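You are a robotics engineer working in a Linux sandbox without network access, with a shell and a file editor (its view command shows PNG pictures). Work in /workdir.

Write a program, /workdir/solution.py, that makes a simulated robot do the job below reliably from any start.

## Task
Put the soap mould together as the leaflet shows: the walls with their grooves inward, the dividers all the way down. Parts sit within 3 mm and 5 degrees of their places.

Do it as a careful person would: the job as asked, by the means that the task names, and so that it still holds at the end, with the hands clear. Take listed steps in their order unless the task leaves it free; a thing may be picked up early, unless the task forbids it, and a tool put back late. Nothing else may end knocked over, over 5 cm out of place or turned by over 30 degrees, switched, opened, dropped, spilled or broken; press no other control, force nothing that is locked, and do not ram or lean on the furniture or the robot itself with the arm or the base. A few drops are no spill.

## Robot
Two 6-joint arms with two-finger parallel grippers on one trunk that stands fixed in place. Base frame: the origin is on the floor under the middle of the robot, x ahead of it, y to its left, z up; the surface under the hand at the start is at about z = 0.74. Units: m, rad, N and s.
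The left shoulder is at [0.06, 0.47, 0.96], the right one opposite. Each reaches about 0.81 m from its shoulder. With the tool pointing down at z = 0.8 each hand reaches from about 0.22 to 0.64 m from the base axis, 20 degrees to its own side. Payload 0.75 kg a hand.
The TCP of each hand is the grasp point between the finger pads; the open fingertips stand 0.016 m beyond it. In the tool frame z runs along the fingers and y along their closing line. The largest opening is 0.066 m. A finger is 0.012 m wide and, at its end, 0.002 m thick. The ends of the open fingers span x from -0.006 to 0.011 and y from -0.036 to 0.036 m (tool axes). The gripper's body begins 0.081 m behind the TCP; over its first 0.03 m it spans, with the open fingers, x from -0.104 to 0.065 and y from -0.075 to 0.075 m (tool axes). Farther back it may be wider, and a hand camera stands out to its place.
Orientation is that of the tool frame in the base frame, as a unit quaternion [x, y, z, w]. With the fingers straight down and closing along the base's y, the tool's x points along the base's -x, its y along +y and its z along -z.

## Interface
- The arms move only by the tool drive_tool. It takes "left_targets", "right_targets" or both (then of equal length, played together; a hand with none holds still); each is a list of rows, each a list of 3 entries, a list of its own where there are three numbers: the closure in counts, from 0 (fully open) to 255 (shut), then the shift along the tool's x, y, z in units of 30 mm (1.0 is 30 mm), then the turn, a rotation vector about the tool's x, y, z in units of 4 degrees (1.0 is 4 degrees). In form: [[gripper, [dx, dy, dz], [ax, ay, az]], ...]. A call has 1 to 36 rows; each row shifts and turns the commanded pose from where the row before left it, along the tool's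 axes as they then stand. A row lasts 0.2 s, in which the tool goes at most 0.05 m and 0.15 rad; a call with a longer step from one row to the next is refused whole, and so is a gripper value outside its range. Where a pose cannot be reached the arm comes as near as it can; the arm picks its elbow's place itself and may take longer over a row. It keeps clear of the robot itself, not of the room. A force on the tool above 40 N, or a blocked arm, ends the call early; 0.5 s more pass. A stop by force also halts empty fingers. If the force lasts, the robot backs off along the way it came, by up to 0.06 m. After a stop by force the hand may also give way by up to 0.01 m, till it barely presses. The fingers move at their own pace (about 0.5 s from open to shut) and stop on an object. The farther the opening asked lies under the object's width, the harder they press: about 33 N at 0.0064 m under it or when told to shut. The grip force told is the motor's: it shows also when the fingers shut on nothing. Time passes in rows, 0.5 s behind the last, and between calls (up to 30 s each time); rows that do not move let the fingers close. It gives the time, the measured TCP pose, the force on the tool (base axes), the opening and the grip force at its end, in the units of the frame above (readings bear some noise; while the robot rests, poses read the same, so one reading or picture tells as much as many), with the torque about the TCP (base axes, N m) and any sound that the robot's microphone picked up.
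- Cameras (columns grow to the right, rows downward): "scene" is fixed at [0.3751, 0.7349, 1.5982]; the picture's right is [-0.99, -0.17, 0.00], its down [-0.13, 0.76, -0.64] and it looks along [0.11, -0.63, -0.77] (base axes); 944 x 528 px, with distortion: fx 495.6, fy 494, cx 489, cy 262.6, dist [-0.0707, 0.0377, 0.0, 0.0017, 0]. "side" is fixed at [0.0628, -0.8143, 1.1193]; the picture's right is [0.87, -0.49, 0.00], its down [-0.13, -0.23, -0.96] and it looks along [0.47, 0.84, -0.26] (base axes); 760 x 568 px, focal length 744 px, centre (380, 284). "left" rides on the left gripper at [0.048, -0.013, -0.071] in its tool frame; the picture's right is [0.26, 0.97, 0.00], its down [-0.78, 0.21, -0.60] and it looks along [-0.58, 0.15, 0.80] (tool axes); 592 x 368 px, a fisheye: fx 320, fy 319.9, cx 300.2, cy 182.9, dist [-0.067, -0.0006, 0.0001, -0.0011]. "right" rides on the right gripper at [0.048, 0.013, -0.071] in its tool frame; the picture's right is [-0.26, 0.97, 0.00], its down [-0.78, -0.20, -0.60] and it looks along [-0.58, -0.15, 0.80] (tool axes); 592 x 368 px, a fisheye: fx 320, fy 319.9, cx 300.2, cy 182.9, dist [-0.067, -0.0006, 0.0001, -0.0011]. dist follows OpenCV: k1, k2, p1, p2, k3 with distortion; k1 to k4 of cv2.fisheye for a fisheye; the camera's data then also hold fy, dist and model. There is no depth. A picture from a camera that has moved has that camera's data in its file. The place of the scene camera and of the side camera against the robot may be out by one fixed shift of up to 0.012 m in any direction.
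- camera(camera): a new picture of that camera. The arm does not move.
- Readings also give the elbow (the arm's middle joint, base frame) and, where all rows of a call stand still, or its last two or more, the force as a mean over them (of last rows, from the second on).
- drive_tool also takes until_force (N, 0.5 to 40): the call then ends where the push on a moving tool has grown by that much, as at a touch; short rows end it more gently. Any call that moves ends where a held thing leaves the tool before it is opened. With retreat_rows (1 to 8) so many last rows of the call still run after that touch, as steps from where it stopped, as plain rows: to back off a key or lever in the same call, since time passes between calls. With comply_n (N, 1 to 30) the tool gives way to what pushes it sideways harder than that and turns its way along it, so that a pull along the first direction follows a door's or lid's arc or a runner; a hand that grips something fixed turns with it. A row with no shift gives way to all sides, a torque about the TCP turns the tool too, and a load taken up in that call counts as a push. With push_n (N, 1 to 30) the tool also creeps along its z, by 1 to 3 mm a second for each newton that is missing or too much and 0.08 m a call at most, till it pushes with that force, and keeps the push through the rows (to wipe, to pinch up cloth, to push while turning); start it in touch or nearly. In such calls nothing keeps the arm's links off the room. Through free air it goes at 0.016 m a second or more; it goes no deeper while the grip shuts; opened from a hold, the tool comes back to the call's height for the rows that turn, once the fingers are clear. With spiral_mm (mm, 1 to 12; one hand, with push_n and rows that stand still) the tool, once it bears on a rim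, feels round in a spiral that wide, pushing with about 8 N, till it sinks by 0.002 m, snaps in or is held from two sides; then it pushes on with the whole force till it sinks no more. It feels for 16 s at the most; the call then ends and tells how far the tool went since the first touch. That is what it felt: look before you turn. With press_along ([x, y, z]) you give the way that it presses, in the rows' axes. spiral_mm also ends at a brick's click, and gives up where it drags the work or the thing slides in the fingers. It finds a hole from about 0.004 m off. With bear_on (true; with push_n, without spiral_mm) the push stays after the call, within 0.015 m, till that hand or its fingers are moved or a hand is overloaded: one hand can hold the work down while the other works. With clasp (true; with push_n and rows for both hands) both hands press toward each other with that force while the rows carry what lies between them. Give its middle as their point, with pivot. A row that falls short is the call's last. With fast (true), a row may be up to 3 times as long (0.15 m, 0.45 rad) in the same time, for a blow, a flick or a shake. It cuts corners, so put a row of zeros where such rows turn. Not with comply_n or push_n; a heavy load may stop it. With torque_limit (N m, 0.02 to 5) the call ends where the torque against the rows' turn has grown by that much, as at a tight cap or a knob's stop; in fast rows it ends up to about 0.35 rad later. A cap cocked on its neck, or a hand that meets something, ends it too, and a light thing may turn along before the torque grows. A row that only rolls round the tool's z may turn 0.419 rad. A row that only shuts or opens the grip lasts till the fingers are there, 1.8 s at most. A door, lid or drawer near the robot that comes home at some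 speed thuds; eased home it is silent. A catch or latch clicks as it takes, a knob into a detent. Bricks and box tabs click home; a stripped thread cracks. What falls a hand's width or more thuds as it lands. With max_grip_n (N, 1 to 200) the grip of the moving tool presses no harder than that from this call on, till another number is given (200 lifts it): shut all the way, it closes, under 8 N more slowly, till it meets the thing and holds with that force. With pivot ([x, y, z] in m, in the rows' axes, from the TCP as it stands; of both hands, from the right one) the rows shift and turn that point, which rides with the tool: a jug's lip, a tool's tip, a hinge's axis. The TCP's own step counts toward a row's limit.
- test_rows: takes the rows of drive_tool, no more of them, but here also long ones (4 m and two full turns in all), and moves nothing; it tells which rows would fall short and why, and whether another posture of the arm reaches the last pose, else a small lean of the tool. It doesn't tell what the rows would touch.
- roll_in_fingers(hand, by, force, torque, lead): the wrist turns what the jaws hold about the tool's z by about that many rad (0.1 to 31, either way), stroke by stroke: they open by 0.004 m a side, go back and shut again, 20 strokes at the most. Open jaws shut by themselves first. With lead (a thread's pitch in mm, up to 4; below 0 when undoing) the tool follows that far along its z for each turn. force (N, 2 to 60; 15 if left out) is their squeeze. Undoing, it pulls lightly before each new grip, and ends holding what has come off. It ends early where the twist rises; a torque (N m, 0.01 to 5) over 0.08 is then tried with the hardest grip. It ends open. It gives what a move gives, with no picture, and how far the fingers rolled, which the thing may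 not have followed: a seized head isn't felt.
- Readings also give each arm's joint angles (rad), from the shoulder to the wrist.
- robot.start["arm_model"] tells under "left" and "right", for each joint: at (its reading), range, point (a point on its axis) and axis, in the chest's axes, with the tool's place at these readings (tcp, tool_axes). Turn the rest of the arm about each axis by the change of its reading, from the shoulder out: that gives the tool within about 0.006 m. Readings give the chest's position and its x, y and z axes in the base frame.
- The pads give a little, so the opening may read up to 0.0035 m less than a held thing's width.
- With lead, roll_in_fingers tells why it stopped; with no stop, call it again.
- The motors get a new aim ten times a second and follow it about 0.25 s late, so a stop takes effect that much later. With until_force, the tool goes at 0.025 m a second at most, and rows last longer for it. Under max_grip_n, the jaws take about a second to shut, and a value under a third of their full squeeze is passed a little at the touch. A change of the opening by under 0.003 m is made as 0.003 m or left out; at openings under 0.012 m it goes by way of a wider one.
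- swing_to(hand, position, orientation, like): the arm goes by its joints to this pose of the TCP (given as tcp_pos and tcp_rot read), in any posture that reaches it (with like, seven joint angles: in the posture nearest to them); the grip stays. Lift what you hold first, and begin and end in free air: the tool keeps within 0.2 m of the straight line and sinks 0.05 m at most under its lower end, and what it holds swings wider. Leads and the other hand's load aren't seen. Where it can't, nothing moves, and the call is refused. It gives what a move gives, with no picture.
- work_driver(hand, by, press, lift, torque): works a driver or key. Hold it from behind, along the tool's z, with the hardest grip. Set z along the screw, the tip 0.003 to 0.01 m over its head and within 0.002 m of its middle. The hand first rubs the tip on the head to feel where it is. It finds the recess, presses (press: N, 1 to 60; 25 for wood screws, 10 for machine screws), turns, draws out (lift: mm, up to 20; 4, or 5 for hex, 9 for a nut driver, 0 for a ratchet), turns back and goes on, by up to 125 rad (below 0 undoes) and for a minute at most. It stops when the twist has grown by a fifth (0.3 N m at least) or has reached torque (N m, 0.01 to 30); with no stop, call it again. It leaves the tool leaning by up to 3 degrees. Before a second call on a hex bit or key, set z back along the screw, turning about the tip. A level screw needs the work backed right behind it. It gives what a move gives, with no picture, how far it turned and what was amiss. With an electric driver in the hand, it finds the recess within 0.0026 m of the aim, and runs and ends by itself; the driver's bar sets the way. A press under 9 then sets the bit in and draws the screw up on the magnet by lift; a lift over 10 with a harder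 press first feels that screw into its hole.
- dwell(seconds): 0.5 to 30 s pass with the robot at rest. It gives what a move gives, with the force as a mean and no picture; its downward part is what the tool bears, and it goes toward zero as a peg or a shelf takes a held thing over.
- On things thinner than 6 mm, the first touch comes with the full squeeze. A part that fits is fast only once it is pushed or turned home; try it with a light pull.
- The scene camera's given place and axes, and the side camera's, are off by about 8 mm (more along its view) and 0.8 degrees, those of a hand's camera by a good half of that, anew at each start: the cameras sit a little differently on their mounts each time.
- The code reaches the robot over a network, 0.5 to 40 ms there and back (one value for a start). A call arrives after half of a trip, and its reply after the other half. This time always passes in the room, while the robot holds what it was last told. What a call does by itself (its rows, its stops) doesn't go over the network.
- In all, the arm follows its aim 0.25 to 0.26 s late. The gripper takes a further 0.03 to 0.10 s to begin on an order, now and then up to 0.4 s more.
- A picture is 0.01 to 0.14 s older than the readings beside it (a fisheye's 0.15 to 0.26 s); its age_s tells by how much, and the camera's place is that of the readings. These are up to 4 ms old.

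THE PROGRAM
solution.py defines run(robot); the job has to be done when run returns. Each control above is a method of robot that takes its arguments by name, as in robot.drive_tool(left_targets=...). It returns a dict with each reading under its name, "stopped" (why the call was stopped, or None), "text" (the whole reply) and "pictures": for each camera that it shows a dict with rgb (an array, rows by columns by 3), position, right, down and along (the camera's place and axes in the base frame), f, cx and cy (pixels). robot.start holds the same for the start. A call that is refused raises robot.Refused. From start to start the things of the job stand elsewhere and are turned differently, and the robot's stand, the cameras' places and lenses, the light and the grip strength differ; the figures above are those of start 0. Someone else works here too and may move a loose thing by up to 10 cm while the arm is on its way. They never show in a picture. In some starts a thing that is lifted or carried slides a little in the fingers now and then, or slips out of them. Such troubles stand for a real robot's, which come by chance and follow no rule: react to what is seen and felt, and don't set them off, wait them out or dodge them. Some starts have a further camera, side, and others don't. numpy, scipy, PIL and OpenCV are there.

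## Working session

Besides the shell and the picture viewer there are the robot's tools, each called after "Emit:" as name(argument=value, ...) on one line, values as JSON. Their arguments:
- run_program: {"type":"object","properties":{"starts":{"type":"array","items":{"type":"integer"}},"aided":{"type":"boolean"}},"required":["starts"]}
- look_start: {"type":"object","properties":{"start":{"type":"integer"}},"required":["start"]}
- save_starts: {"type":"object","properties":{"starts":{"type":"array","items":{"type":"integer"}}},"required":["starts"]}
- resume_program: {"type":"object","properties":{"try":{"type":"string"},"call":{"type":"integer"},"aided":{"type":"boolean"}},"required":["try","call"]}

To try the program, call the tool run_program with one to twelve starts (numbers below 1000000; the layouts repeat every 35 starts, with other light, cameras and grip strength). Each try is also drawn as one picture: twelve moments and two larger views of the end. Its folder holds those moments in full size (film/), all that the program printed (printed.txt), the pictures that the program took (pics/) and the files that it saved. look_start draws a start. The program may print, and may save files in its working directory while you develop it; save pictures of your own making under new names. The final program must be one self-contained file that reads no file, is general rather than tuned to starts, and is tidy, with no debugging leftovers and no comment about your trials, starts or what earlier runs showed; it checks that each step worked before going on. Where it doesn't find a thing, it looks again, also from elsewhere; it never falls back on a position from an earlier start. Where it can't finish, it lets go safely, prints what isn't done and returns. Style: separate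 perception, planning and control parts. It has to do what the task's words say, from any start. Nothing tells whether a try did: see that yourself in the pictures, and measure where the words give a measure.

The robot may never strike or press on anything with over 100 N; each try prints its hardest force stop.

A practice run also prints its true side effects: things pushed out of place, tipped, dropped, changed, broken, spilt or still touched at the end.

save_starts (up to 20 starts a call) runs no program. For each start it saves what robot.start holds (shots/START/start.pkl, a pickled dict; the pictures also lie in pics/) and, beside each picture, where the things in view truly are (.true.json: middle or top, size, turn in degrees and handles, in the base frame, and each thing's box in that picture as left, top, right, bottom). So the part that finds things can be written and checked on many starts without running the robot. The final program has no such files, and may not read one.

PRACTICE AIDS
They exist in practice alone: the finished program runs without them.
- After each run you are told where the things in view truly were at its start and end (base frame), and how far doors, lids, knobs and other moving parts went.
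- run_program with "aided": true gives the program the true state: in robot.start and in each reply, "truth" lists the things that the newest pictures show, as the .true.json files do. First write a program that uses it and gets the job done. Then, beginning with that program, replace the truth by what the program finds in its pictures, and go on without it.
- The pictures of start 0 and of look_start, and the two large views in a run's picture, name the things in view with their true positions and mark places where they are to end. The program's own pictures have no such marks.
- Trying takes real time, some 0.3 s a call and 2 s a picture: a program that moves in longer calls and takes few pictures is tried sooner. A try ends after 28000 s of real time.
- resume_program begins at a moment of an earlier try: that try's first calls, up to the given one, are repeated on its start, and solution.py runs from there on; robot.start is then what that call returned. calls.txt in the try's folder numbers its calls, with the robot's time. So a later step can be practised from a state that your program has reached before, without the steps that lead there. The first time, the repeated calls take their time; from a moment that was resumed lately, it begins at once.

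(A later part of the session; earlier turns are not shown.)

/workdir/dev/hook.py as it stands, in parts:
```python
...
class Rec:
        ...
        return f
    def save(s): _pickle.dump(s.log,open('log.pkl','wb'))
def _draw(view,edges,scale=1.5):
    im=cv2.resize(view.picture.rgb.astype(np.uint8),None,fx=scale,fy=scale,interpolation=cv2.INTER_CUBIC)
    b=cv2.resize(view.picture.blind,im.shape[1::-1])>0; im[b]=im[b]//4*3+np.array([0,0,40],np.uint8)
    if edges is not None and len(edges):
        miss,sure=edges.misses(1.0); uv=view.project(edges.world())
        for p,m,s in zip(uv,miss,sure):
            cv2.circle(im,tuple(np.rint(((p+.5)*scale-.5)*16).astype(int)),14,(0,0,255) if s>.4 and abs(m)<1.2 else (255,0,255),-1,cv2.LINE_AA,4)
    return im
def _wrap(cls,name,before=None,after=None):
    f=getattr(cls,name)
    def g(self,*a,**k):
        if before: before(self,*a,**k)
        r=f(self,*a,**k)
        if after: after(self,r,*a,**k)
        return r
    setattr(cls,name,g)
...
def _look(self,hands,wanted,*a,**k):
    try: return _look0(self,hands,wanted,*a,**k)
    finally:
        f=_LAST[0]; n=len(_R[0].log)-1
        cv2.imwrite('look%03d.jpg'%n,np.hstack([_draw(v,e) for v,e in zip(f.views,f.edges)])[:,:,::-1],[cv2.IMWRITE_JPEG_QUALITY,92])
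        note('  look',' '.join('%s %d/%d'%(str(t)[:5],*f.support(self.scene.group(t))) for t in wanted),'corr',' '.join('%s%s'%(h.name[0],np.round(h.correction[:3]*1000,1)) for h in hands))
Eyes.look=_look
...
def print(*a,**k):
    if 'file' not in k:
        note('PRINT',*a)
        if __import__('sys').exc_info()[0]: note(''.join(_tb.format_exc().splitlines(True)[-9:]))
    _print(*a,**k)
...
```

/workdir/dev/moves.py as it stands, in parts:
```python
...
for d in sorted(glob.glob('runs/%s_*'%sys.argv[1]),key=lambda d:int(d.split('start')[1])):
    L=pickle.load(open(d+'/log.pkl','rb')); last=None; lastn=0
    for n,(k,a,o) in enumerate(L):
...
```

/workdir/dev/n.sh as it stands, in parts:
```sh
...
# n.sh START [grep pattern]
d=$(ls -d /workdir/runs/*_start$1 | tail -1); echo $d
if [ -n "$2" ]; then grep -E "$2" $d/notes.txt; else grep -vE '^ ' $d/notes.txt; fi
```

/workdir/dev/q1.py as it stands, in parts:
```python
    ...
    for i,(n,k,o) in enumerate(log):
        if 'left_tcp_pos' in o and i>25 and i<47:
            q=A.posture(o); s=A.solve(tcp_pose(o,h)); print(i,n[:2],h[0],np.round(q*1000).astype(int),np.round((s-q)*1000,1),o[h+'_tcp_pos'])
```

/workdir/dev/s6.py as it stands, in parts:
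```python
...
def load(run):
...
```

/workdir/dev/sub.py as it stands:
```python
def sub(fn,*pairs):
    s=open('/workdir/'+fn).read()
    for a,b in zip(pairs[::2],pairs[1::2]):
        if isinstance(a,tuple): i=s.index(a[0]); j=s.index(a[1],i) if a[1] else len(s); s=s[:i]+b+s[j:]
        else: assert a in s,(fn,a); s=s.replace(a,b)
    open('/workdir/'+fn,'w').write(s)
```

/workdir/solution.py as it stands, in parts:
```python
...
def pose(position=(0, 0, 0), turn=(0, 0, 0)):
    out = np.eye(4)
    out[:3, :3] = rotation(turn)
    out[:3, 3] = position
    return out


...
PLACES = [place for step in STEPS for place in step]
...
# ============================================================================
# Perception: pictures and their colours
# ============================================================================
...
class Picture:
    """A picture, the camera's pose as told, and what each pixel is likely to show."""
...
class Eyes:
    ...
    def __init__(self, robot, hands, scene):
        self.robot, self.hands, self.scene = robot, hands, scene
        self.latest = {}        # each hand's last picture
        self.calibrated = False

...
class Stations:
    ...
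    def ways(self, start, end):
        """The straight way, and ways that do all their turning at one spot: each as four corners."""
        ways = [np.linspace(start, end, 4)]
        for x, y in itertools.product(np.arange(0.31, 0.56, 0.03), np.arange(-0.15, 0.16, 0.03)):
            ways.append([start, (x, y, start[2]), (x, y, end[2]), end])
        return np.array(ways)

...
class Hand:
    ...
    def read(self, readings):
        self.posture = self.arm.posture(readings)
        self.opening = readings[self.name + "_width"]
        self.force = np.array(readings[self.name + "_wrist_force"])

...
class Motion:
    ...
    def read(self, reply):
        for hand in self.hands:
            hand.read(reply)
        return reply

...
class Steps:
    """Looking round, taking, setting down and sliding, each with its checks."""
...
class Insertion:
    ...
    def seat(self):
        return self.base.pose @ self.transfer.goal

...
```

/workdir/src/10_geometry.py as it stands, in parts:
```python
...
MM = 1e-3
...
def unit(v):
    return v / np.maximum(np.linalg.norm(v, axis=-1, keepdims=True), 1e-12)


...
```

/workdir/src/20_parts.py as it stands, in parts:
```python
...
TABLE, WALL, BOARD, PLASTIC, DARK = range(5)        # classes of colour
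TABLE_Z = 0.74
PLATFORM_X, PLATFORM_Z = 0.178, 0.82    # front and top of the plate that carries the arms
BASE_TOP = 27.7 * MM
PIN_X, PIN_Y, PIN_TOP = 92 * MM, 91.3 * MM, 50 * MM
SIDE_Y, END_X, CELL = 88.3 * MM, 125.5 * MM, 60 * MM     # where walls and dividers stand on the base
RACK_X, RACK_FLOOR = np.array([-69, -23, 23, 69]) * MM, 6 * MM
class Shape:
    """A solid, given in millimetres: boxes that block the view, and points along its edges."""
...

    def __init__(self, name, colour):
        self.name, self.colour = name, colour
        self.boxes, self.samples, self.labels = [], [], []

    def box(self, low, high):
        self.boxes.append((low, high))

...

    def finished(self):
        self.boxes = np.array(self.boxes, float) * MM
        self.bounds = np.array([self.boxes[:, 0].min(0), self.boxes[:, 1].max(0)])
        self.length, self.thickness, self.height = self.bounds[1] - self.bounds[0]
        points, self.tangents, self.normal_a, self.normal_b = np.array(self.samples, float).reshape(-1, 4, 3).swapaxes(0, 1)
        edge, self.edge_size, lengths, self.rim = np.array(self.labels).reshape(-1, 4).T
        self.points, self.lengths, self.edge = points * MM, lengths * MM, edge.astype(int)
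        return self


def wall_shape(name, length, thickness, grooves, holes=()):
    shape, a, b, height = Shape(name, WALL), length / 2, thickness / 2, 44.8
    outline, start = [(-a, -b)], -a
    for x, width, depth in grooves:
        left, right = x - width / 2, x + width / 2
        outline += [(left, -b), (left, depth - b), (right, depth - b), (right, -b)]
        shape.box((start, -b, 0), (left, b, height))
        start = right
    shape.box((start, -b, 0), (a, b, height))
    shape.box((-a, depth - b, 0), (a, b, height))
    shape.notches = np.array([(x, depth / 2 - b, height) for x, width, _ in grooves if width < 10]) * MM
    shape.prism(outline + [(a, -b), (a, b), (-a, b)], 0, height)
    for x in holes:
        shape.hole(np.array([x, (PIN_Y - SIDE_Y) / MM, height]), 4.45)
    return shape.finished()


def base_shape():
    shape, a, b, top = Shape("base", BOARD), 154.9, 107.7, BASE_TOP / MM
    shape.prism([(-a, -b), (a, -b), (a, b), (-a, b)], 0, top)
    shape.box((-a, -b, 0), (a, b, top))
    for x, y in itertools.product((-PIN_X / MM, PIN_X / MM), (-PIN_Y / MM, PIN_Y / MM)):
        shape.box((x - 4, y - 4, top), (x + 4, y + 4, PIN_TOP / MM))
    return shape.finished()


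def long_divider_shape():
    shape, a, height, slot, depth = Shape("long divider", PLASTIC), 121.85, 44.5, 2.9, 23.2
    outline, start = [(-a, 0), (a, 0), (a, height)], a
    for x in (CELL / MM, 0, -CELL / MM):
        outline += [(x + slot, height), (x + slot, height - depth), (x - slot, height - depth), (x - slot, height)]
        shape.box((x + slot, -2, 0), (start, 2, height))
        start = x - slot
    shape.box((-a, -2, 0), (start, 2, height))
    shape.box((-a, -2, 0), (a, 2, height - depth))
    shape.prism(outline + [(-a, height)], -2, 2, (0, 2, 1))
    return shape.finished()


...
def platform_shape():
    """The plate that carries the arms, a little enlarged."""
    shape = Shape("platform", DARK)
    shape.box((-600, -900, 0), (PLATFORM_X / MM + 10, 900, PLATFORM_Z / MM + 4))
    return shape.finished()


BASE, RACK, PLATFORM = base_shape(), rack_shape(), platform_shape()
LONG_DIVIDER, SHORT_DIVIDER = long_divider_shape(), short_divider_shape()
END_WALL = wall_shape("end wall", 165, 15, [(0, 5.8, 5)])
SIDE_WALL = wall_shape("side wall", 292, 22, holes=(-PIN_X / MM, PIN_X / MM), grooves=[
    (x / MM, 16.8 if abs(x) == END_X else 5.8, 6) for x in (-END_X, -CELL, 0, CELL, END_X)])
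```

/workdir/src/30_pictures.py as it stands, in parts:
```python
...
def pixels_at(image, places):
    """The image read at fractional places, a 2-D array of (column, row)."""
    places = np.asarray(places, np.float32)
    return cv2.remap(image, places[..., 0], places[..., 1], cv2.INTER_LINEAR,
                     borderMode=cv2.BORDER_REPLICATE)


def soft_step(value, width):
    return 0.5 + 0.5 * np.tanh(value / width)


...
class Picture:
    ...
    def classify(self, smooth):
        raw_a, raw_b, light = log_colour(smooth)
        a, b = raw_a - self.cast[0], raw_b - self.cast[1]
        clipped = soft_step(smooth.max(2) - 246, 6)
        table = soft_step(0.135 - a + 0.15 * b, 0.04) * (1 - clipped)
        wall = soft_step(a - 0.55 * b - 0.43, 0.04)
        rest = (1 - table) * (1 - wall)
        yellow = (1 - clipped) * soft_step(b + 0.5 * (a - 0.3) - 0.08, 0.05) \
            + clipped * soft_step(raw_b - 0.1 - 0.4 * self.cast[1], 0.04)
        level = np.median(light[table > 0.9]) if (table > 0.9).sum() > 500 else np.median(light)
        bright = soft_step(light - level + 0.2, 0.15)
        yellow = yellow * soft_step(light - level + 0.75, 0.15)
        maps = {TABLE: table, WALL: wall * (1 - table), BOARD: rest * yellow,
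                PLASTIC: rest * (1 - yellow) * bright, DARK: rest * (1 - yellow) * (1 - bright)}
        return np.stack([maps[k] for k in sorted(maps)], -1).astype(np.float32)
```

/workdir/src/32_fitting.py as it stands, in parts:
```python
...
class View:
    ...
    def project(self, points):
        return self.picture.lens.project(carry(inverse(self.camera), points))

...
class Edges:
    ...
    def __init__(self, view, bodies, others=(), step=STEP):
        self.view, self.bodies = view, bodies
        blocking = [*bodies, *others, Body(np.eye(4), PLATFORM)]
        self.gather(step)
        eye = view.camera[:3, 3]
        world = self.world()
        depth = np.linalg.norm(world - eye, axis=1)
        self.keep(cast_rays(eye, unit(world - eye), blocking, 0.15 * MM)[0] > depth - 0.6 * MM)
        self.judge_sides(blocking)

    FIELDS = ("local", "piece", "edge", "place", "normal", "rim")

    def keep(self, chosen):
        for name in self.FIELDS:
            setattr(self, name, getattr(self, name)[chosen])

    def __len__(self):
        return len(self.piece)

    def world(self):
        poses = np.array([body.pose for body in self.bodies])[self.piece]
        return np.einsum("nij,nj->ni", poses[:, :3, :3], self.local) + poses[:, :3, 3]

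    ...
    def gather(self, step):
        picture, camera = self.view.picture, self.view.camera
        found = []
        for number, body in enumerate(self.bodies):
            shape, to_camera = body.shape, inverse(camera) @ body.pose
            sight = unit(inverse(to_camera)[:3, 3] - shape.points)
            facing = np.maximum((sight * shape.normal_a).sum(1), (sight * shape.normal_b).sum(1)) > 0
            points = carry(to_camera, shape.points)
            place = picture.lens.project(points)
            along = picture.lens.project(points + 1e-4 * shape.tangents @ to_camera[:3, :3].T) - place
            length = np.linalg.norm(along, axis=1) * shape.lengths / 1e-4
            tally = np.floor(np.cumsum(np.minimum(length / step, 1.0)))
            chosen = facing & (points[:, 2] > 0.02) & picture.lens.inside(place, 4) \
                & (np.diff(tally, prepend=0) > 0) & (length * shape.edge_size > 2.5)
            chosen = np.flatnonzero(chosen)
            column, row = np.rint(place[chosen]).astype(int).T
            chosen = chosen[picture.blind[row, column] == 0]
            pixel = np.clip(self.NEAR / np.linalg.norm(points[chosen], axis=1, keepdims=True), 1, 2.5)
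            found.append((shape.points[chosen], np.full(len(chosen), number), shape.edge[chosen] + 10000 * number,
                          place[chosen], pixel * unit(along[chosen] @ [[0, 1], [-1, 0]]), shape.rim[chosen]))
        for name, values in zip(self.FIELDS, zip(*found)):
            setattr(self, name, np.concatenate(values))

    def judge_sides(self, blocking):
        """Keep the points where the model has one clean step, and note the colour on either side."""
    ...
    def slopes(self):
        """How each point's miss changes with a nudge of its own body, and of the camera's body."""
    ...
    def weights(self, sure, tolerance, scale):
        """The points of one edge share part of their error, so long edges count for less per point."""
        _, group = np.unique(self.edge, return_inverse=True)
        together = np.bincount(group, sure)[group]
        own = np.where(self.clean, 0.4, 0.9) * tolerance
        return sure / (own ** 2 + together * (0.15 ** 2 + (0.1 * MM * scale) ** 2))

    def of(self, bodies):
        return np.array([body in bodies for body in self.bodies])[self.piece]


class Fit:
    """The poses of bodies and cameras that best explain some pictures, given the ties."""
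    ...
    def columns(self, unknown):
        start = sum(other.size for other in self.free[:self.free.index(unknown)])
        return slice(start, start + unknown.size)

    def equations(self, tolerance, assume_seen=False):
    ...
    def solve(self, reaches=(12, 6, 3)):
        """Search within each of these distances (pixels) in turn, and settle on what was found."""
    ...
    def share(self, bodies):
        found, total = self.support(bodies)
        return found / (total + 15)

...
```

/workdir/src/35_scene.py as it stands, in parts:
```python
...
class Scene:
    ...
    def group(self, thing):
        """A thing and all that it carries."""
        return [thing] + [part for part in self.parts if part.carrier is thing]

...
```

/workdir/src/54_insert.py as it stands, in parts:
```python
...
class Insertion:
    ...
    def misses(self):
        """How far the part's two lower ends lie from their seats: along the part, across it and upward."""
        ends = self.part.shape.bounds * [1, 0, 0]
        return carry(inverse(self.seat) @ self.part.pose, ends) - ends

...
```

View /workdir/v/m.png

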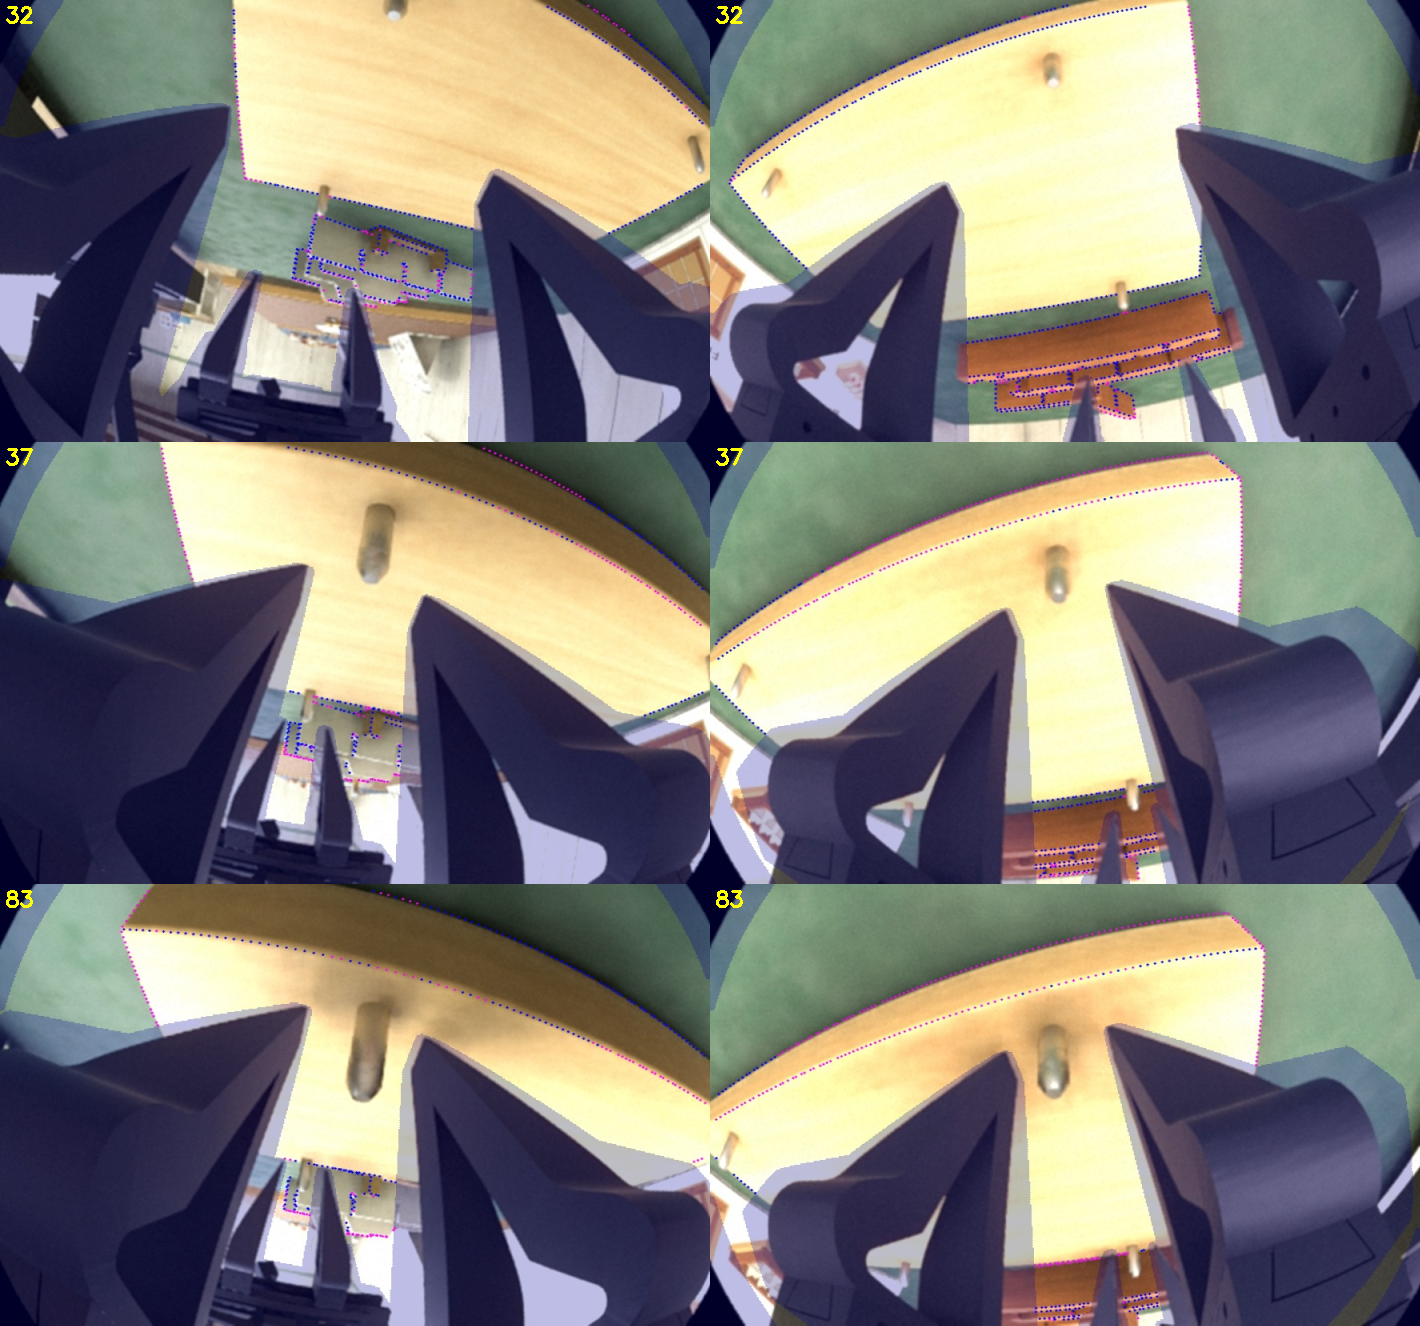

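```bash
cd /workdir; cat >> dev/hook.py <<'E'
def _state(eyes):
    sc=eyes.scene; T=sc.things; H=eyes.hands
    def car(t): return None if t.carrier is None else ('h',H.index(t.carrier)) if t.carrier in H else ('t',T.index(t.carrier))
    return dict(things=[dict(pose=t.pose.copy(),carrier=car(t),seat=None if t.seat is None else t.seat.copy(),place=PLACES.index(t.place) if t.place else None,**{k:v for k,v in vars(t).items() if isinstance(v,(bool,int,float))}) for t in T],
        hands=[dict(offsets=h.calibration.offsets.copy(),mount=h.calibration.mount.copy(),correction=h.correction.copy(),aim=h.aim.copy(),lags=h.lags.copy(),ways=h.ways.copy(),closure=h.closure,cast=eyes.latest[h].cast if h in eyes.latest else None) for h in H],
        calibrated=eyes.calibrated,floor=np.packbits(sc.floor),tall=np.uint8(sc.tall*800))
_S={}
_wrap(Eyes,'look',before=lambda s,hands,wanted,*a,**k:_S.__setitem__(len(_R[0].log)+len(hands),dict(_state(s),kind='look',lookers=[s.hands.index(h) for h in hands],wanted=[s.scene.things.index(t) for t in wanted])))
_wrap(Eyes,'survey',before=lambda s,views,*a,**k:_S.__setitem__(len(_R[0].log)-1,dict(_state(s),kind='survey',count=len(views))))
_run1=run
def run(robot):
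    try: _run1(robot)
    finally: _pickle.dump(_S,open('states.pkl','wb'))
E
cat > dev/replay.py <<'E'
# replay.py RUN : re-runs an old try on its logged replies to make states.pkl
import sys,os,pickle,shutil,tempfile
d='/workdir/runs/'+sys.argv[1]; L=pickle.load(open(d+'/log.pkl','rb'))
src=open(d+'/solution.py').read(); h=open('/workdir/dev/hook.py').read()
if '_S={}' not in src: src+=h[h.index('def _state'):]
src=src.replace("def save(s): _pickle.dump(s.log,open('log.pkl','wb'))","def save(s): pass")
class R:
    class Refused(Exception): pass
    start=L[0][2]; n=0
    def __getattr__(s,name):
        def f(**k):
            s.n+=1; assert L[s.n][0]==name,(s.n,name); return L[s.n][2]
        return f
t=tempfile.mkdtemp(); os.chdir(t); G={}; exec(src,G); G['run'](R()); shutil.copy('states.pkl',d); shutil.rmtree(t)
E
cat > dev/off.py <<'E'
# offline access to logged tries, with the present sources
import glob,pickle,sys,os
for _f in sorted(glob.glob('/workdir/src/*.py')): exec(compile(open(_f).read(),_f,'exec'))
np.set_printoptions(precision=2,suppress=True,linewidth=200)
_h=open('/workdir/dev/hook.py').read(); exec(_h[_h.index('def _draw'):_h.index('def _wrap')])
class Fake:
    class Refused(Exception): pass
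    def __init__(s,L,n): s.L=L; s.n=n; s.start=L[0][2]
    def __getattr__(s,name):
        def f(**k):
            s.n+=1; assert s.L[s.n][0]==name,(s.n,name,s.L[s.n][0]); return s.L[s.n][2]
        return f
class Run:
    def __init__(s,name):
        if name.isdigit(): name=os.path.basename(sorted(glob.glob('/workdir/runs/*_start'+name))[-1])
        s.name=name; s.dir='/workdir/runs/'+name; s.L=pickle.load(open(s.dir+'/log.pkl','rb')); s.S=pickle.load(open(s.dir+'/states.pkl','rb'))
    def steps(s,n):
        S=s.S[n]; r=Fake(s.L,n); st=Steps(r); sc=st.scene
        for t,d in zip(sc.things,S['things']):
            vars(t).update({k:copy.copy(v) for k,v in d.items()}); c=d['carrier']
            t.carrier=None if c is None else st.hands[c[1]] if c[0]=='h' else sc.things[c[1]]
            if c and c[0]=='h': t.carrier.load=t
            t.place=None if d['place'] is None else PLACES[d['place']]
        m=max(i for i in range(n+1) if 'left_tcp_pos' in s.L[i][2])
        for h,d in zip(st.hands,S['hands']):
            h.calibration.offsets,h.calibration.mount=d['offsets'].copy(),d['mount'].copy()
            for k in('correction','aim','lags','ways','closure'): setattr(h,k,copy.copy(d[k]))
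            h.read(s.L[m][2])
            if d['cast'] is not None: st.eyes.latest[h]=Picture(s.L[0][2]['pictures'][h.name],d['cast'])
        st.eyes.calibrated=S['calibrated']; sc.floor=np.unpackbits(S['floor']).reshape(-1)[:sc.floor.size].reshape(sc.floor.shape)>0; sc.tall=np.float32(S['tall'])/800
        st.robot=r; return st
    def look(s,n):
        """steps, lookers, wanted: ready for eyes.look"""
        st=s.steps(n); S=s.S[n]; st.robot.n=n-len(S['lookers'])-1
        return st,[st.hands[i] for i in S['lookers']],[st.scene.things[i] for i in S['wanted']]
    def survey(s,n):
        """steps, views"""
        st=s.steps(n); views=[]; k=n
        while len(views)<s.S[n]['count']:
            if s.L[k][0]=='dwell':
                c=[]
                while s.L[k+1+len(c)][0]=='camera': c.append(st.hands[s.L[k+1+len(c)][1]['camera']=='right'])
                views=[(k,c)]*len(c)+views
            k-=1
        out=[]
        for k in sorted({k for k,_ in views}):
            st.robot.n=k-1; out+=st.eyes.views(dict(views)[k])
        m=max(i for i in range(n+1) if 'left_tcp_pos' in s.L[i][2]); st.motion.read(s.L[m][2])
        return st,out
    def truth(s,n):
        while 'truth' not in s.L[n][2]: n-=1
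        return s.L[n][2]['truth']
def show(fit,name='m',scale=1.2,cols=2,views=None):
    T=[_draw(v,e,scale) for v,e in zip(fit.views,fit.edges) if views is None or v in views]
    while len(T)%cols: T.append(T[0]*0)
    cv2.imwrite('/workdir/v/%s.png'%name,np.vstack([np.hstack(T[i:i+cols]) for i in range(0,len(T),cols)])[:,:,::-1])
E
(ls runs | grep -E '^01[67]_' | xargs -P2 -n1 python3 dev/replay.py) > /tmp/rep.txt 2>&1; grep -v Setback /tmp/rep.txt; ls runs/01[67]*/states.pkl | wc -l; du -sh runs; df -h /workdir | tail -1
```

```text
EXC AssertionError((222, 'drive_tool'))
EXC AssertionError((437, 'drive_tool'))
EXC AssertionError((449, 'drive_tool'))
EXC AssertionError((327, 'drive_tool'))
EXC AssertionError((221, 'drive_tool'))
EXC AssertionError((386, 'drive_tool'))
EXC AssertionError((424, 'drive_tool'))
18
5.3G	runs
/dev/vda        252G  7.2G   75G   9% /
```

```bash
cd /workdir; cat > dev/d1.py <<'E'
exec(open('dev/off.py').read())
R=Run(sys.argv[1]); n=int(sys.argv[2])
st,hands,wanted=R.look(n)
F=[]; s0=Fit.solve_warily
def sw(s,*a): F.append(s); return s0(s,*a)
Fit.solve_warily=sw
try: st.eyes.look(hands,wanted)
except Trouble as e: print(e)
f=F[0]
for e in f.edges:
    miss,sure=e.misses(1.0); m=e.of(st.scene.group(wanted[0]))
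    for k in np.unique(e.edge[m]):
        s=e.edge==k
        if s.sum()>8: print(k,s.sum(),'sides',np.median(e.sides[s],0),'miss %.1f sure %.2f best %.2f'%(np.median(miss[s]),np.median(sure[s]),np.median(e.scores[s].max(1))),e.local[s].mean(0)*1000)
    print()
P=np.array([(0,160,0),(200,60,0),(255,220,0),(200,200,255),(0,0,0)],np.float32)
cv2.imwrite('v/m.png',np.vstack([np.hstack([_draw(v,e,1) for v,e in zip(f.views,f.edges)]),np.hstack([np.uint8(v.picture.colours@P) for v in f.views])])[:,:,::-1])
E
python3 dev/d1.py 15 37
```

```text
the base is not where it was
108 14 sides [2. 0.] miss -0.1 sure 0.89 best 0.81 [-154.9   -28.92   27.7 ]
230 53 sides [2. 0.] miss 1.1 sure 0.76 best 0.57 [   5.43 -107.7     0.  ]
385 74 sides [2. 2.] miss -1.2 sure 0.81 best 1.09 [  42.24 -107.7    27.7 ]
662 29 sides [2. 4.] miss 0.0 sure 0.13 best 0.02 [154.9  -70.94  27.7 ]
939 22 sides [2. 0.] miss -0.0 sure 0.50 best 0.11 [ 60.42 107.7   27.7 ]

108 15 sides [2. 0.] miss -0.2 sure 0.83 best 0.50 [-154.9    62.43   27.7 ]
385 24 sides [2. 0.] miss -0.0 sure 0.84 best 0.51 [  58.55 -107.7    27.7 ]
662 28 sides [2. 4.] miss -0.1 sure 0.04 best 0.00 [154.9   78.99  27.7 ]
784 107 sides [2. 0.] miss 1.5 sure 0.74 best 0.89 [ 35.79 107.7    0.  ]
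939 101 sides [2. 2.] miss -1.4 sure 0.78 best 1.05 [ 45.89 107.7   27.7 ]
```

View /workdir/v/m.png

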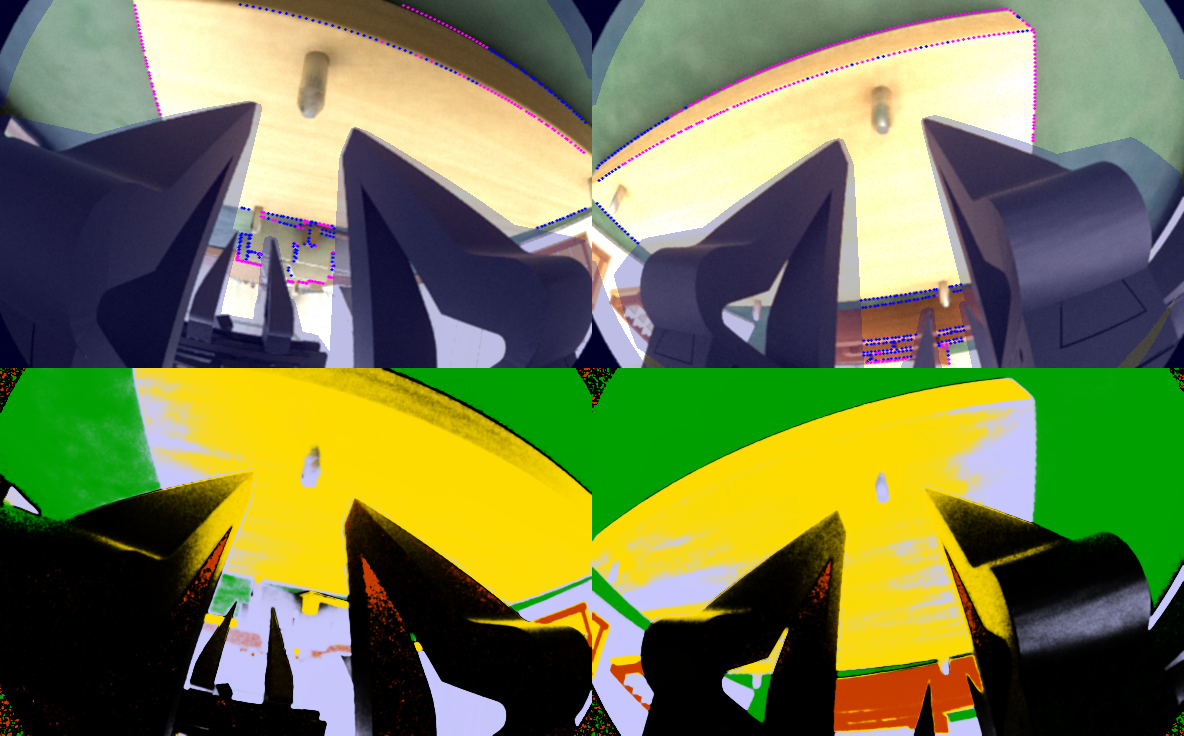

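```bash
cd /workdir; python3 -c "
import pickle,cv2,numpy as np
L=pickle.load(open('runs/017_start15/log.pkl','rb'))
def g(L,n): return list(L[n][2]['pictures'].values())[0]['rgb']
T=[g(L,83)[0:100,360:490],g(L,82)[0:100,80:210]]
L=pickle.load(open('runs/017_start8/log.pkl','rb'))
T+=[g(L,42)[0:100,250:380],g(L,41)[0:100,250:380]]
T=[cv2.resize(t,None,fx=5,fy=5,interpolation=cv2.INTER_CUBIC) for t in T]
cv2.imwrite('v/m.png',np.vstack([np.hstack(T[:2]),np.hstack(T[2:])])[:,:,::-1])
"
```

```text
(no output)
```

View /workdir/v/m.png

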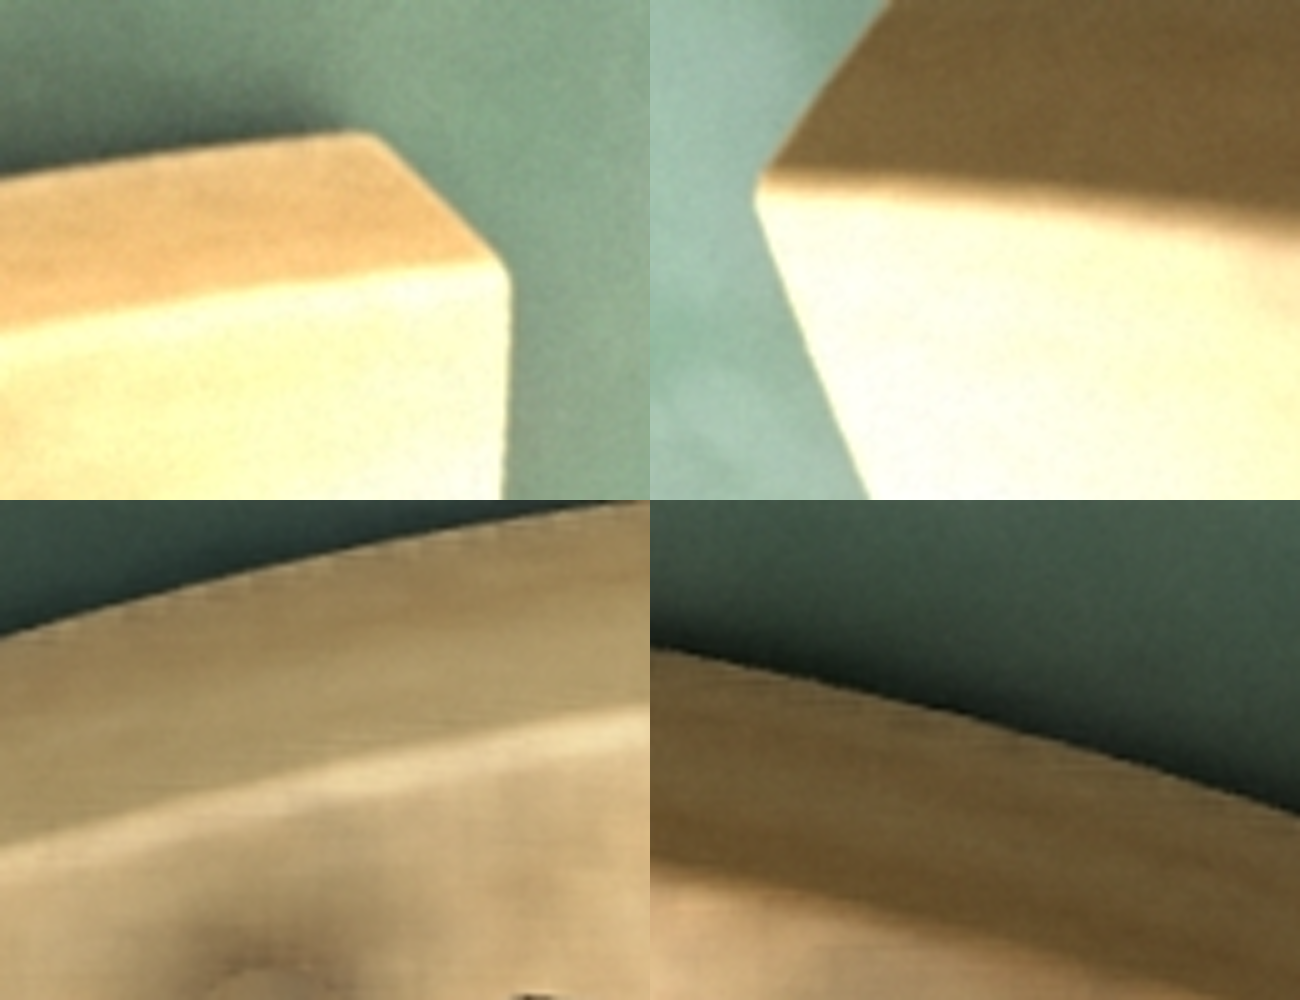

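```bash
cd /workdir; grep -E 'TAKE|closed' runs/017_start13/notes.txt | head -12; python3 -c "
import pickle,cv2,numpy as np,re
L=pickle.load(open('runs/017_start13/log.pkl','rb'))
def g(L,n): return list(L[n][2]['pictures'].values())[0]['rgb']
N=[int(re.match(r'\[(\d+)',l)[1])-1 for l in open('runs/017_start13/notes.txt') if 'closed' in l]
T=[g(L,N[k])[0:200,170:430] for k in (0,2,4,5)]
T=[cv2.resize(t,None,fx=2.6,fy=2.6,interpolation=cv2.INTER_CUBIC) for t in T]
cv2.imwrite('v/m.png',np.vstack([np.hstack(T[:2]),np.hstack(T[2:])])[:,:,::-1])
"
```

```text
[55] TAKE left side wall 1 c2.0 off-13 tilt5 lean0
[65]   closed in [ 1.93  1.73 -1.89]
[92] TAKE left side wall 0 c3.4 off13 tilt-10 lean0
[103]   closed in [ 0.83 -0.95  0.19]
[139] TAKE left end wall 3 c2.9 off-11 tilt10 lean0
[150]   closed in [ 0.13 -1.41  2.67]
[187] TAKE left end wall 2 c21.6 off11 tilt-10 lean18
[197]   closed in [ 1.36 -1.27 -0.56]
[225] TAKE right long divider 4 c2.7 off-12 tilt10 lean0
[236]   closed in [ 0.77 -1.29 -0.74]
[276] TAKE right short divider 5 c1.5 off0 tilt5 lean0
[288]   closed in [-0.56 -2.57  0.84]
```

View /workdir/v/m.png

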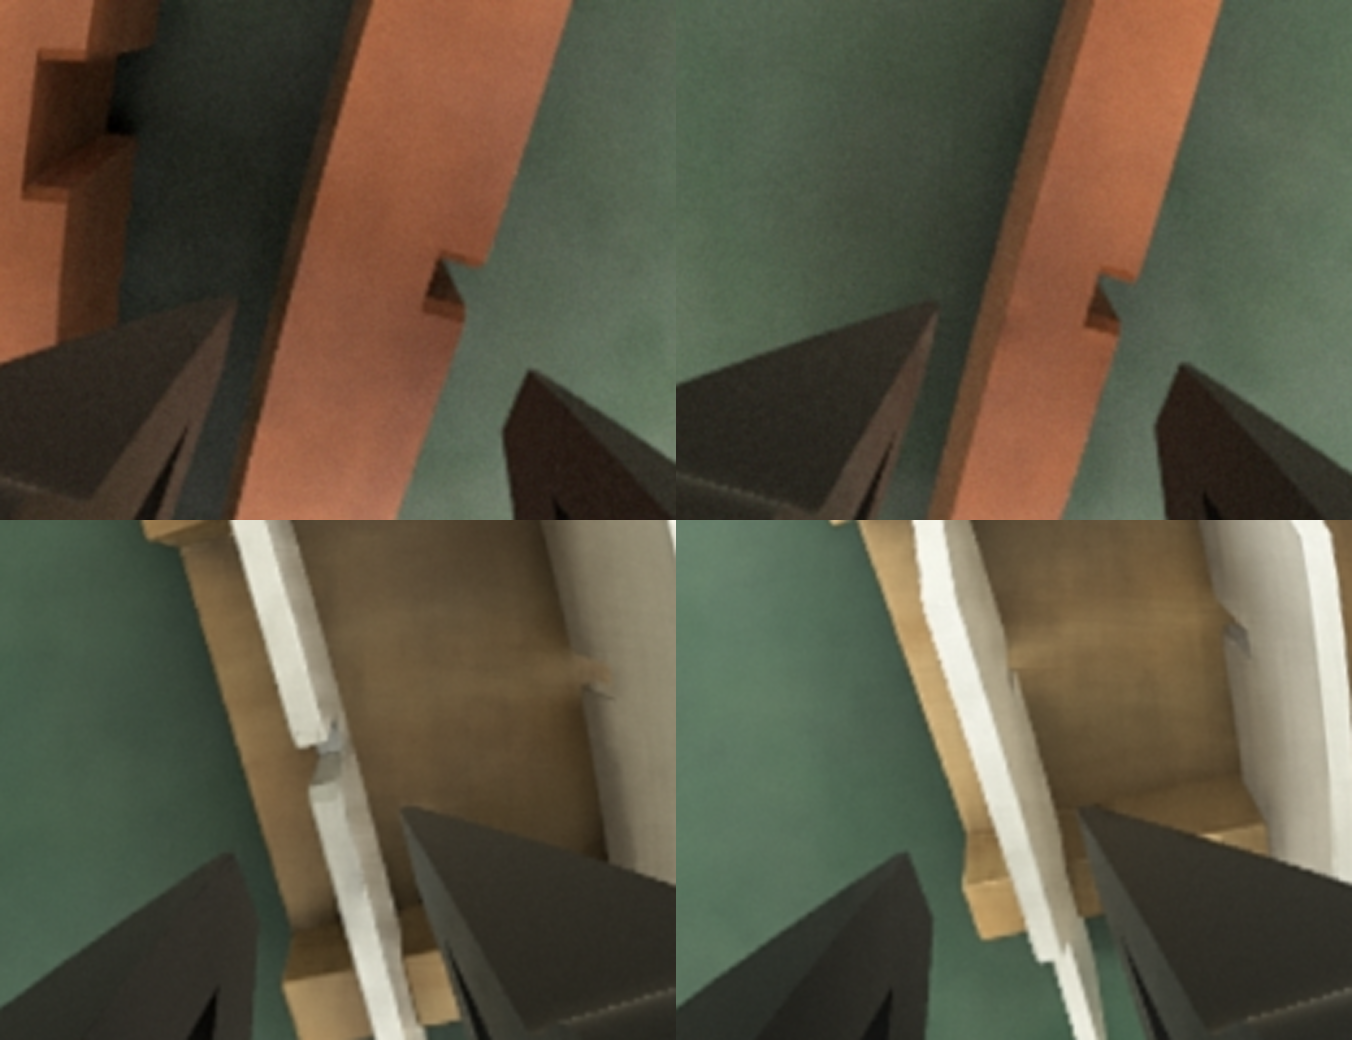

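```bash
cd /workdir; cat > /tmp/e.py <<'E'
exec(open('/workdir/dev/sub.py').read())
sub('src/20_parts.py',
'''    def __init__(self, name, colour):
        self.name, self.colour = name, colour
''','''    def __init__(self, name, colour, rounding=0.0):
        self.name, self.colour, self.rounding = name, colour, rounding * MM
''',
'''    def finished(self):''','''    def insets(self, sight):
        """From each point of the sharp edges to where the rounded ones show, when they are seen from these directions."""
        corner = self.normal_a + self.normal_b
        grazed = unit(np.cross(self.tangents, sight))
        grazed *= np.sign((grazed * corner).sum(1, keepdims=True))
        crease = np.minimum((sight * self.normal_a).sum(1), (sight * self.normal_b).sum(1)) > 0.1
        return self.rounding * (np.where(crease[:, None], unit(corner * [1, 1, 0.6]), grazed) - corner)

    def finished(self):''',
'Shape("base", BOARD), 154.9, 107.7','Shape("base", BOARD, rounding=1.4), 155, 108',
'BASE_TOP = 27.7','BASE_TOP = 28',
'thickness / 2, 44.8','thickness / 2, 45',
'shape.box((-600, -900, 0), (PLAT','shape.box((-600, -900, TABLE_Z / MM), (PLAT')
sub('src/32_fitting.py',
'''        self.judge_sides(blocking)
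''','''        self.judge_sides(blocking)
        self.local = self.local + self.inset
        self.place = view.project(self.world())
''',
'"normal", "rim")','"normal", "rim", "inset")',
'''unit(along[chosen] @ [[0, 1], [-1, 0]]), shape.rim[chosen]))''','''unit(along[chosen] @ [[0, 1], [-1, 0]]), shape.rim[chosen],
                          shape.insets(sight)[chosen]))''')
sub('src/30_pictures.py',
'''        maps = {TABLE: table, WALL: wall * (1 - table), BOARD: rest * yellow,''',
'''        glare = soft_step(np.median(smooth, 2) - 246, 6)        # may be either of the pale materials
        maps = {TABLE: table, WALL: wall * (1 - table), BOARD: rest * np.maximum(yellow, glare),''')
E
python3 /tmp/e.py; python3 dev/d1.py 15 37
cat > dev/dims.py <<'E'
# estimates corrections of the shapes' dimensions from logged looks
exec(open('dev/off.py').read())
import multiprocessing as mp
F=[None]; s0=Fit.solve_warily
def sw(s,*a): F[0]=s; return s0(s,*a)
Fit.solve_warily=sw
SH=[BASE,SIDE_WALL,END_WALL,LONG_DIVIDER,SHORT_DIVIDER]
NAMES=['%s %s'%(s.name[:5],p) for s in SH for p in('a','b','top','x')]+['base crease','px bright','seat z','side y','end x','hole y']
def rows(e,f):
    n=len(e); J=np.zeros((n,len(NAMES))); by=e.slopes()[0][:,:3]
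    for k,b in enumerate(e.bodies):
        m=e.piece==k
        if b.shape not in SH or not m.any(): continue
        s=b.shape; i=4*SH.index(s); g=by[m]@b.pose[:3,:3]; p=e.local[m]-e.inset[m]
        J[m,i]=g[:,0]*np.sign(p[:,0])*(np.abs(p[:,0])>s.length/2-1e-5)
        J[m,i+1]=g[:,1]*np.sign(p[:,1])*(np.abs(p[:,1])>s.thickness/2-1e-5)
        top=BASE_TOP if s is BASE else s.height
        J[m,i+2]=g[:,2]*(p[:,2]>top-1e-5)
        if s is BASE:
            ins=e.inset[m]/s.rounding; J[m,i+3]=(g*ins).sum(1)
            cre=np.abs(np.abs(ins).max(1)-0.4855)<2e-3
            t=np.c_[np.sign(p[:,:2])*(np.abs(ins[:,:2])>1e-3)*0.51,-0.86*np.ones(m.sum())]
            J[m,20]=(g*t).sum(1)*cre
        elif s is SHORT_DIVIDER: J[m,i+3]=g[:,2]*(np.abs(p[:,2]-0.0445)<6e-4)
        elif s is not LONG_DIVIDER: J[m,i+3]=g[:,1]*(np.abs(p[:,1]+s.thickness/2-(6e-3 if s is SIDE_WALL else 5e-3))<1e-5)
        if s is SIDE_WALL: J[m,25]=g[:,1]*(e.rim[m]!=0)
        if getattr(b,'place',None):
            J[m,22]=g[:,2]
            if s is SIDE_WALL: J[m,23]=g[:,1]
            if s is END_WALL: J[m,24]=g[:,1]
    pic=e.view.picture; w=e.view.project(e.world()); u=unit(e.normal)
    if n:
        d=np.log(pixels_at(pic.rgb,(w+2.5*u)[None])[0].sum(1)+20)-np.log(pixels_at(pic.rgb,(w-2.5*u)[None])[0].sum(1)+20)
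        J[:,21]=-np.tanh(d*1.5)/np.linalg.norm(e.normal,axis=1)*1e3
    return J*1e-3
def one(name):
    R=Run(name); A=np.zeros((len(NAMES),)*2); B=np.zeros(len(NAMES)); sup=[]
    for n in [n for n in R.S if R.S[n]['kind']=='look'][::int(sys.argv[1])]:
        st,hands,wanted=R.look(n)
        try: st.eyes.look(hands,wanted)
        except Trouble: continue
        f=F[0]; sup.append(min(f.share(st.scene.group(w)) for w in wanted))
        if sup[-1]<0.6: continue
        H,pull=f.equations(0.8); C=np.zeros((len(H),len(NAMES)))
        for e in filter(len,f.edges):
            miss,sure=e.misses(0.8); bb,bc=e.slopes(); r=np.zeros((len(e),len(H)))
            for b in f.bodies:
                if b in f.free: m=e.of([b]); r[m,f.columns(b)]=bb[m]
            r[:,f.columns(e.view.body)]+=bc
            w=e.weights(sure,0.8,np.linalg.norm(bb[:,:3],axis=1)); J=rows(e,f)
            C+=(r.T*w)@J; A+=(J.T*w)@J; B+=(J.T*w)@miss
        X=np.linalg.solve(H,np.c_[C,pull]); A-=C.T@X[:,:-1]; B-=C.T@X[:,-1]
    return A,B,sup
names=[os.path.basename(d) for d in sorted(glob.glob('runs/01[67]_*'))]
with mp.Pool(2) as P: res=P.map(one,names,1)
sol=lambda rs:-np.linalg.solve(sum(r[0] for r in rs)+np.eye(len(NAMES))*4,sum(r[1] for r in rs))
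x=sol(res); h=[sol(res[k::3]) for k in range(3)]
for k,n in enumerate(NAMES): print('%-12s %5.2f '%(n,x[k]),np.array([v[k] for v in h]))
s=np.concatenate([r[2] for r in res]); print(len(s),'support pct',np.percentile(s,[2,10,25,50,75]))
E
export OMP_NUM_THREADS=1; time python3 dev/dims.py 3
```

```text
108 14 sides [2. 0.] miss -0.1 sure 0.88 best 0.74 [-153.99  -28.57   27.95]
230 53 sides [2. 0.] miss 0.9 sure 0.77 best 0.55 [   4.49 -107.81    0.69]
385 75 sides [2. 2.] miss -0.9 sure 0.87 best 1.09 [  41.17 -107.8    27.32]
662 29 sides [2. 0.] miss -0.1 sure 0.85 best 0.59 [154.74 -71.14  27.42]
939 23 sides [2. 0.] miss 0.0 sure 0.57 best 0.13 [ 62.61 106.96  27.95]

108 15 sides [2. 0.] miss -0.1 sure 0.91 best 1.03 [-154.12   63.     27.9 ]
385 23 sides [2. 0.] miss -0.0 sure 0.82 best 0.46 [  56.   -107.12   27.9 ]
662 29 sides [2. 0.] miss 0.0 sure 0.90 best 0.96 [154.87  78.31  27.19]
784 107 sides [2. 0.] miss 1.3 sure 0.79 best 0.88 [ 35.76 107.91   0.92]
939 101 sides [2. 2.] miss -1.1 sure 0.85 best 1.06 [ 45.9  107.8   27.32]

base a        0.14  [0.18 0.12 0.06]
base b        0.09  [ 0.12  0.17 -0.11]
base top     -0.13  [-0.08 -0.23 -0.29]
base x        1.59  [1.87 1.65 0.81]
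side  a       0.05  [0.07 0.02 0.08]
side  b       0.06  [0.05 0.09 0.04]
side  top    -0.01  [ 0.02 -0.05  0.01]
side  x      -0.01  [-0.02 -0.   -0.  ]
end w a      -0.05  [ 0.   -0.1  -0.07]
end w b       0.02  [0.02 0.01 0.03]
end w top     0.02  [ 0.05  0.02 -0.03]
end w x       0.03  [0.06 0.01 0.03]
long  a       0.22  [0.24 0.16 0.29]
long  b       0.02  [-0.01  0.04  0.03]
long  top    -0.17  [-0.12 -0.14 -0.26]
long  x      -0.00  [-0. -0. -0.]
short a       0.08  [ 0.06  0.14 -0.06]
short b       0.02  [-0.02  0.06 -0.01]
short top    -0.03  [-0.14  0.03 -0.06]
short x       0.08  [ 0.02  0.15 -0.  ]
base crease   0.62  [0.58 0.6  0.79]
px bright     0.15  [0.15 0.16 0.14]
seat z       -0.34  [-0.49 -0.42 -0.13]
side y        0.92  [0.92 0.96 0.8 ]
end x         0.22  [0.28 0.25 0.02]
hole y       -0.01  [-0.01 -0.01 -0.01]
310 support pct [0.67 0.74 0.8  0.84 0.88]
real	0m43.664s
user	1m22.484s
sys	0m1.131s
```

```bash
cd /workdir; cat > /tmp/e.py <<'E'
exec(open('/workdir/dev/sub.py').read())
sub('src/20_parts.py','rounding=1.4','rounding=3','92 * MM, 91.3 * MM','92 * MM, 92 * MM','88.3 * MM, 125.5','89 * MM, 125.5','corner * [1, 1, 0.6]','corner * [1, 1, 0.45]','121.85, 44.5','122, 44.4')
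sub('dev/dims.py','0.4855','0.5896','*0.51,-0.86','*0.41,-0.91')
E
python3 /tmp/e.py; python3 dev/d1.py 15 37 | head -12; export OMP_NUM_THREADS=1; time python3 dev/dims.py 2
```

```text
108 13 sides [2. 0.] miss -0.0 sure 0.88 best 0.77 [-152.81  -26.23   27.89]
230 52 sides [2. 0.] miss 0.2 sure 0.85 best 0.61 [   6.88 -107.58    1.47]
385 75 sides [2. 2.] miss -0.3 sure 0.91 best 1.09 [  44.99 -107.74   26.23]
662 30 sides [2. 0.] miss -0.0 sure 0.86 best 0.59 [154.43 -72.27  26.76]
939 23 sides [2. 0.] miss -0.0 sure 0.58 best 0.14 [ 60.26 105.76  27.9 ]

108 14 sides [2. 0.] miss -0.1 sure 0.91 best 1.03 [-153.11   61.     27.79]
385 23 sides [2. 0.] miss -0.1 sure 0.83 best 0.48 [  58.17 -106.1    27.79]
662 28 sides [2. 0.] miss 0.2 sure 0.90 best 0.96 [154.72  78.93  26.27]
770 9 sides [0. 2.] miss 0.6 sure 0.90 best 1.09 [154.12 107.12  14.78]
784 106 sides [2. 0.] miss 0.7 sure 0.87 best 0.86 [ 37.23 107.82   1.96]
939 101 sides [2. 2.] miss -0.5 sure 0.91 best 1.05 [ 46.77 107.74  26.23]
base a        0.32  [0.22 0.3  0.45]
base b        0.23  [0.19 0.19 0.29]
base top     -0.11  [-0.05 -0.27 -0.02]
base x        1.09  [0.74 0.77 1.72]
side  a       0.09  [0.09 0.06 0.12]
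side  b       0.06  [0.05 0.09 0.04]
side  top    -0.01  [ 0.02 -0.02 -0.01]
side  x      -0.02  [-0.02 -0.   -0.02]
end w a      -0.06  [-0.03 -0.04 -0.14]
end w b       0.03  [0.02 0.02 0.04]
end w top    -0.00  [ 0.03  0.01 -0.08]
end w x       0.04  [0.02 0.04 0.06]
long  a       0.16  [0.08 0.16 0.24]
long  b       0.02  [-0.    0.04  0.02]
long  top    -0.15  [-0.14 -0.09 -0.24]
long  x      -0.00  [-0. -0. -0.]
short a       0.11  [ 0.11  0.18 -0.01]
short b       0.01  [-0.02  0.05 -0.  ]
short top    -0.01  [-0.1   0.04 -0.03]
short x       0.08  [ 0.04  0.14 -0.03]
base crease   0.11  [ 0.23  0.23 -0.15]
px bright     0.15  [0.15 0.16 0.14]
seat z       -0.66  [-0.65 -0.65 -0.6 ]
side y        0.93  [0.94 0.94 0.84]
end x         0.28  [0.26 0.38 0.14]
hole y       -0.01  [-0.01 -0.   -0.01]
459 support pct [0.67 0.74 0.81 0.86 0.89]
real	1m7.840s
user	2m5.442s
sys	0m0.825s
```

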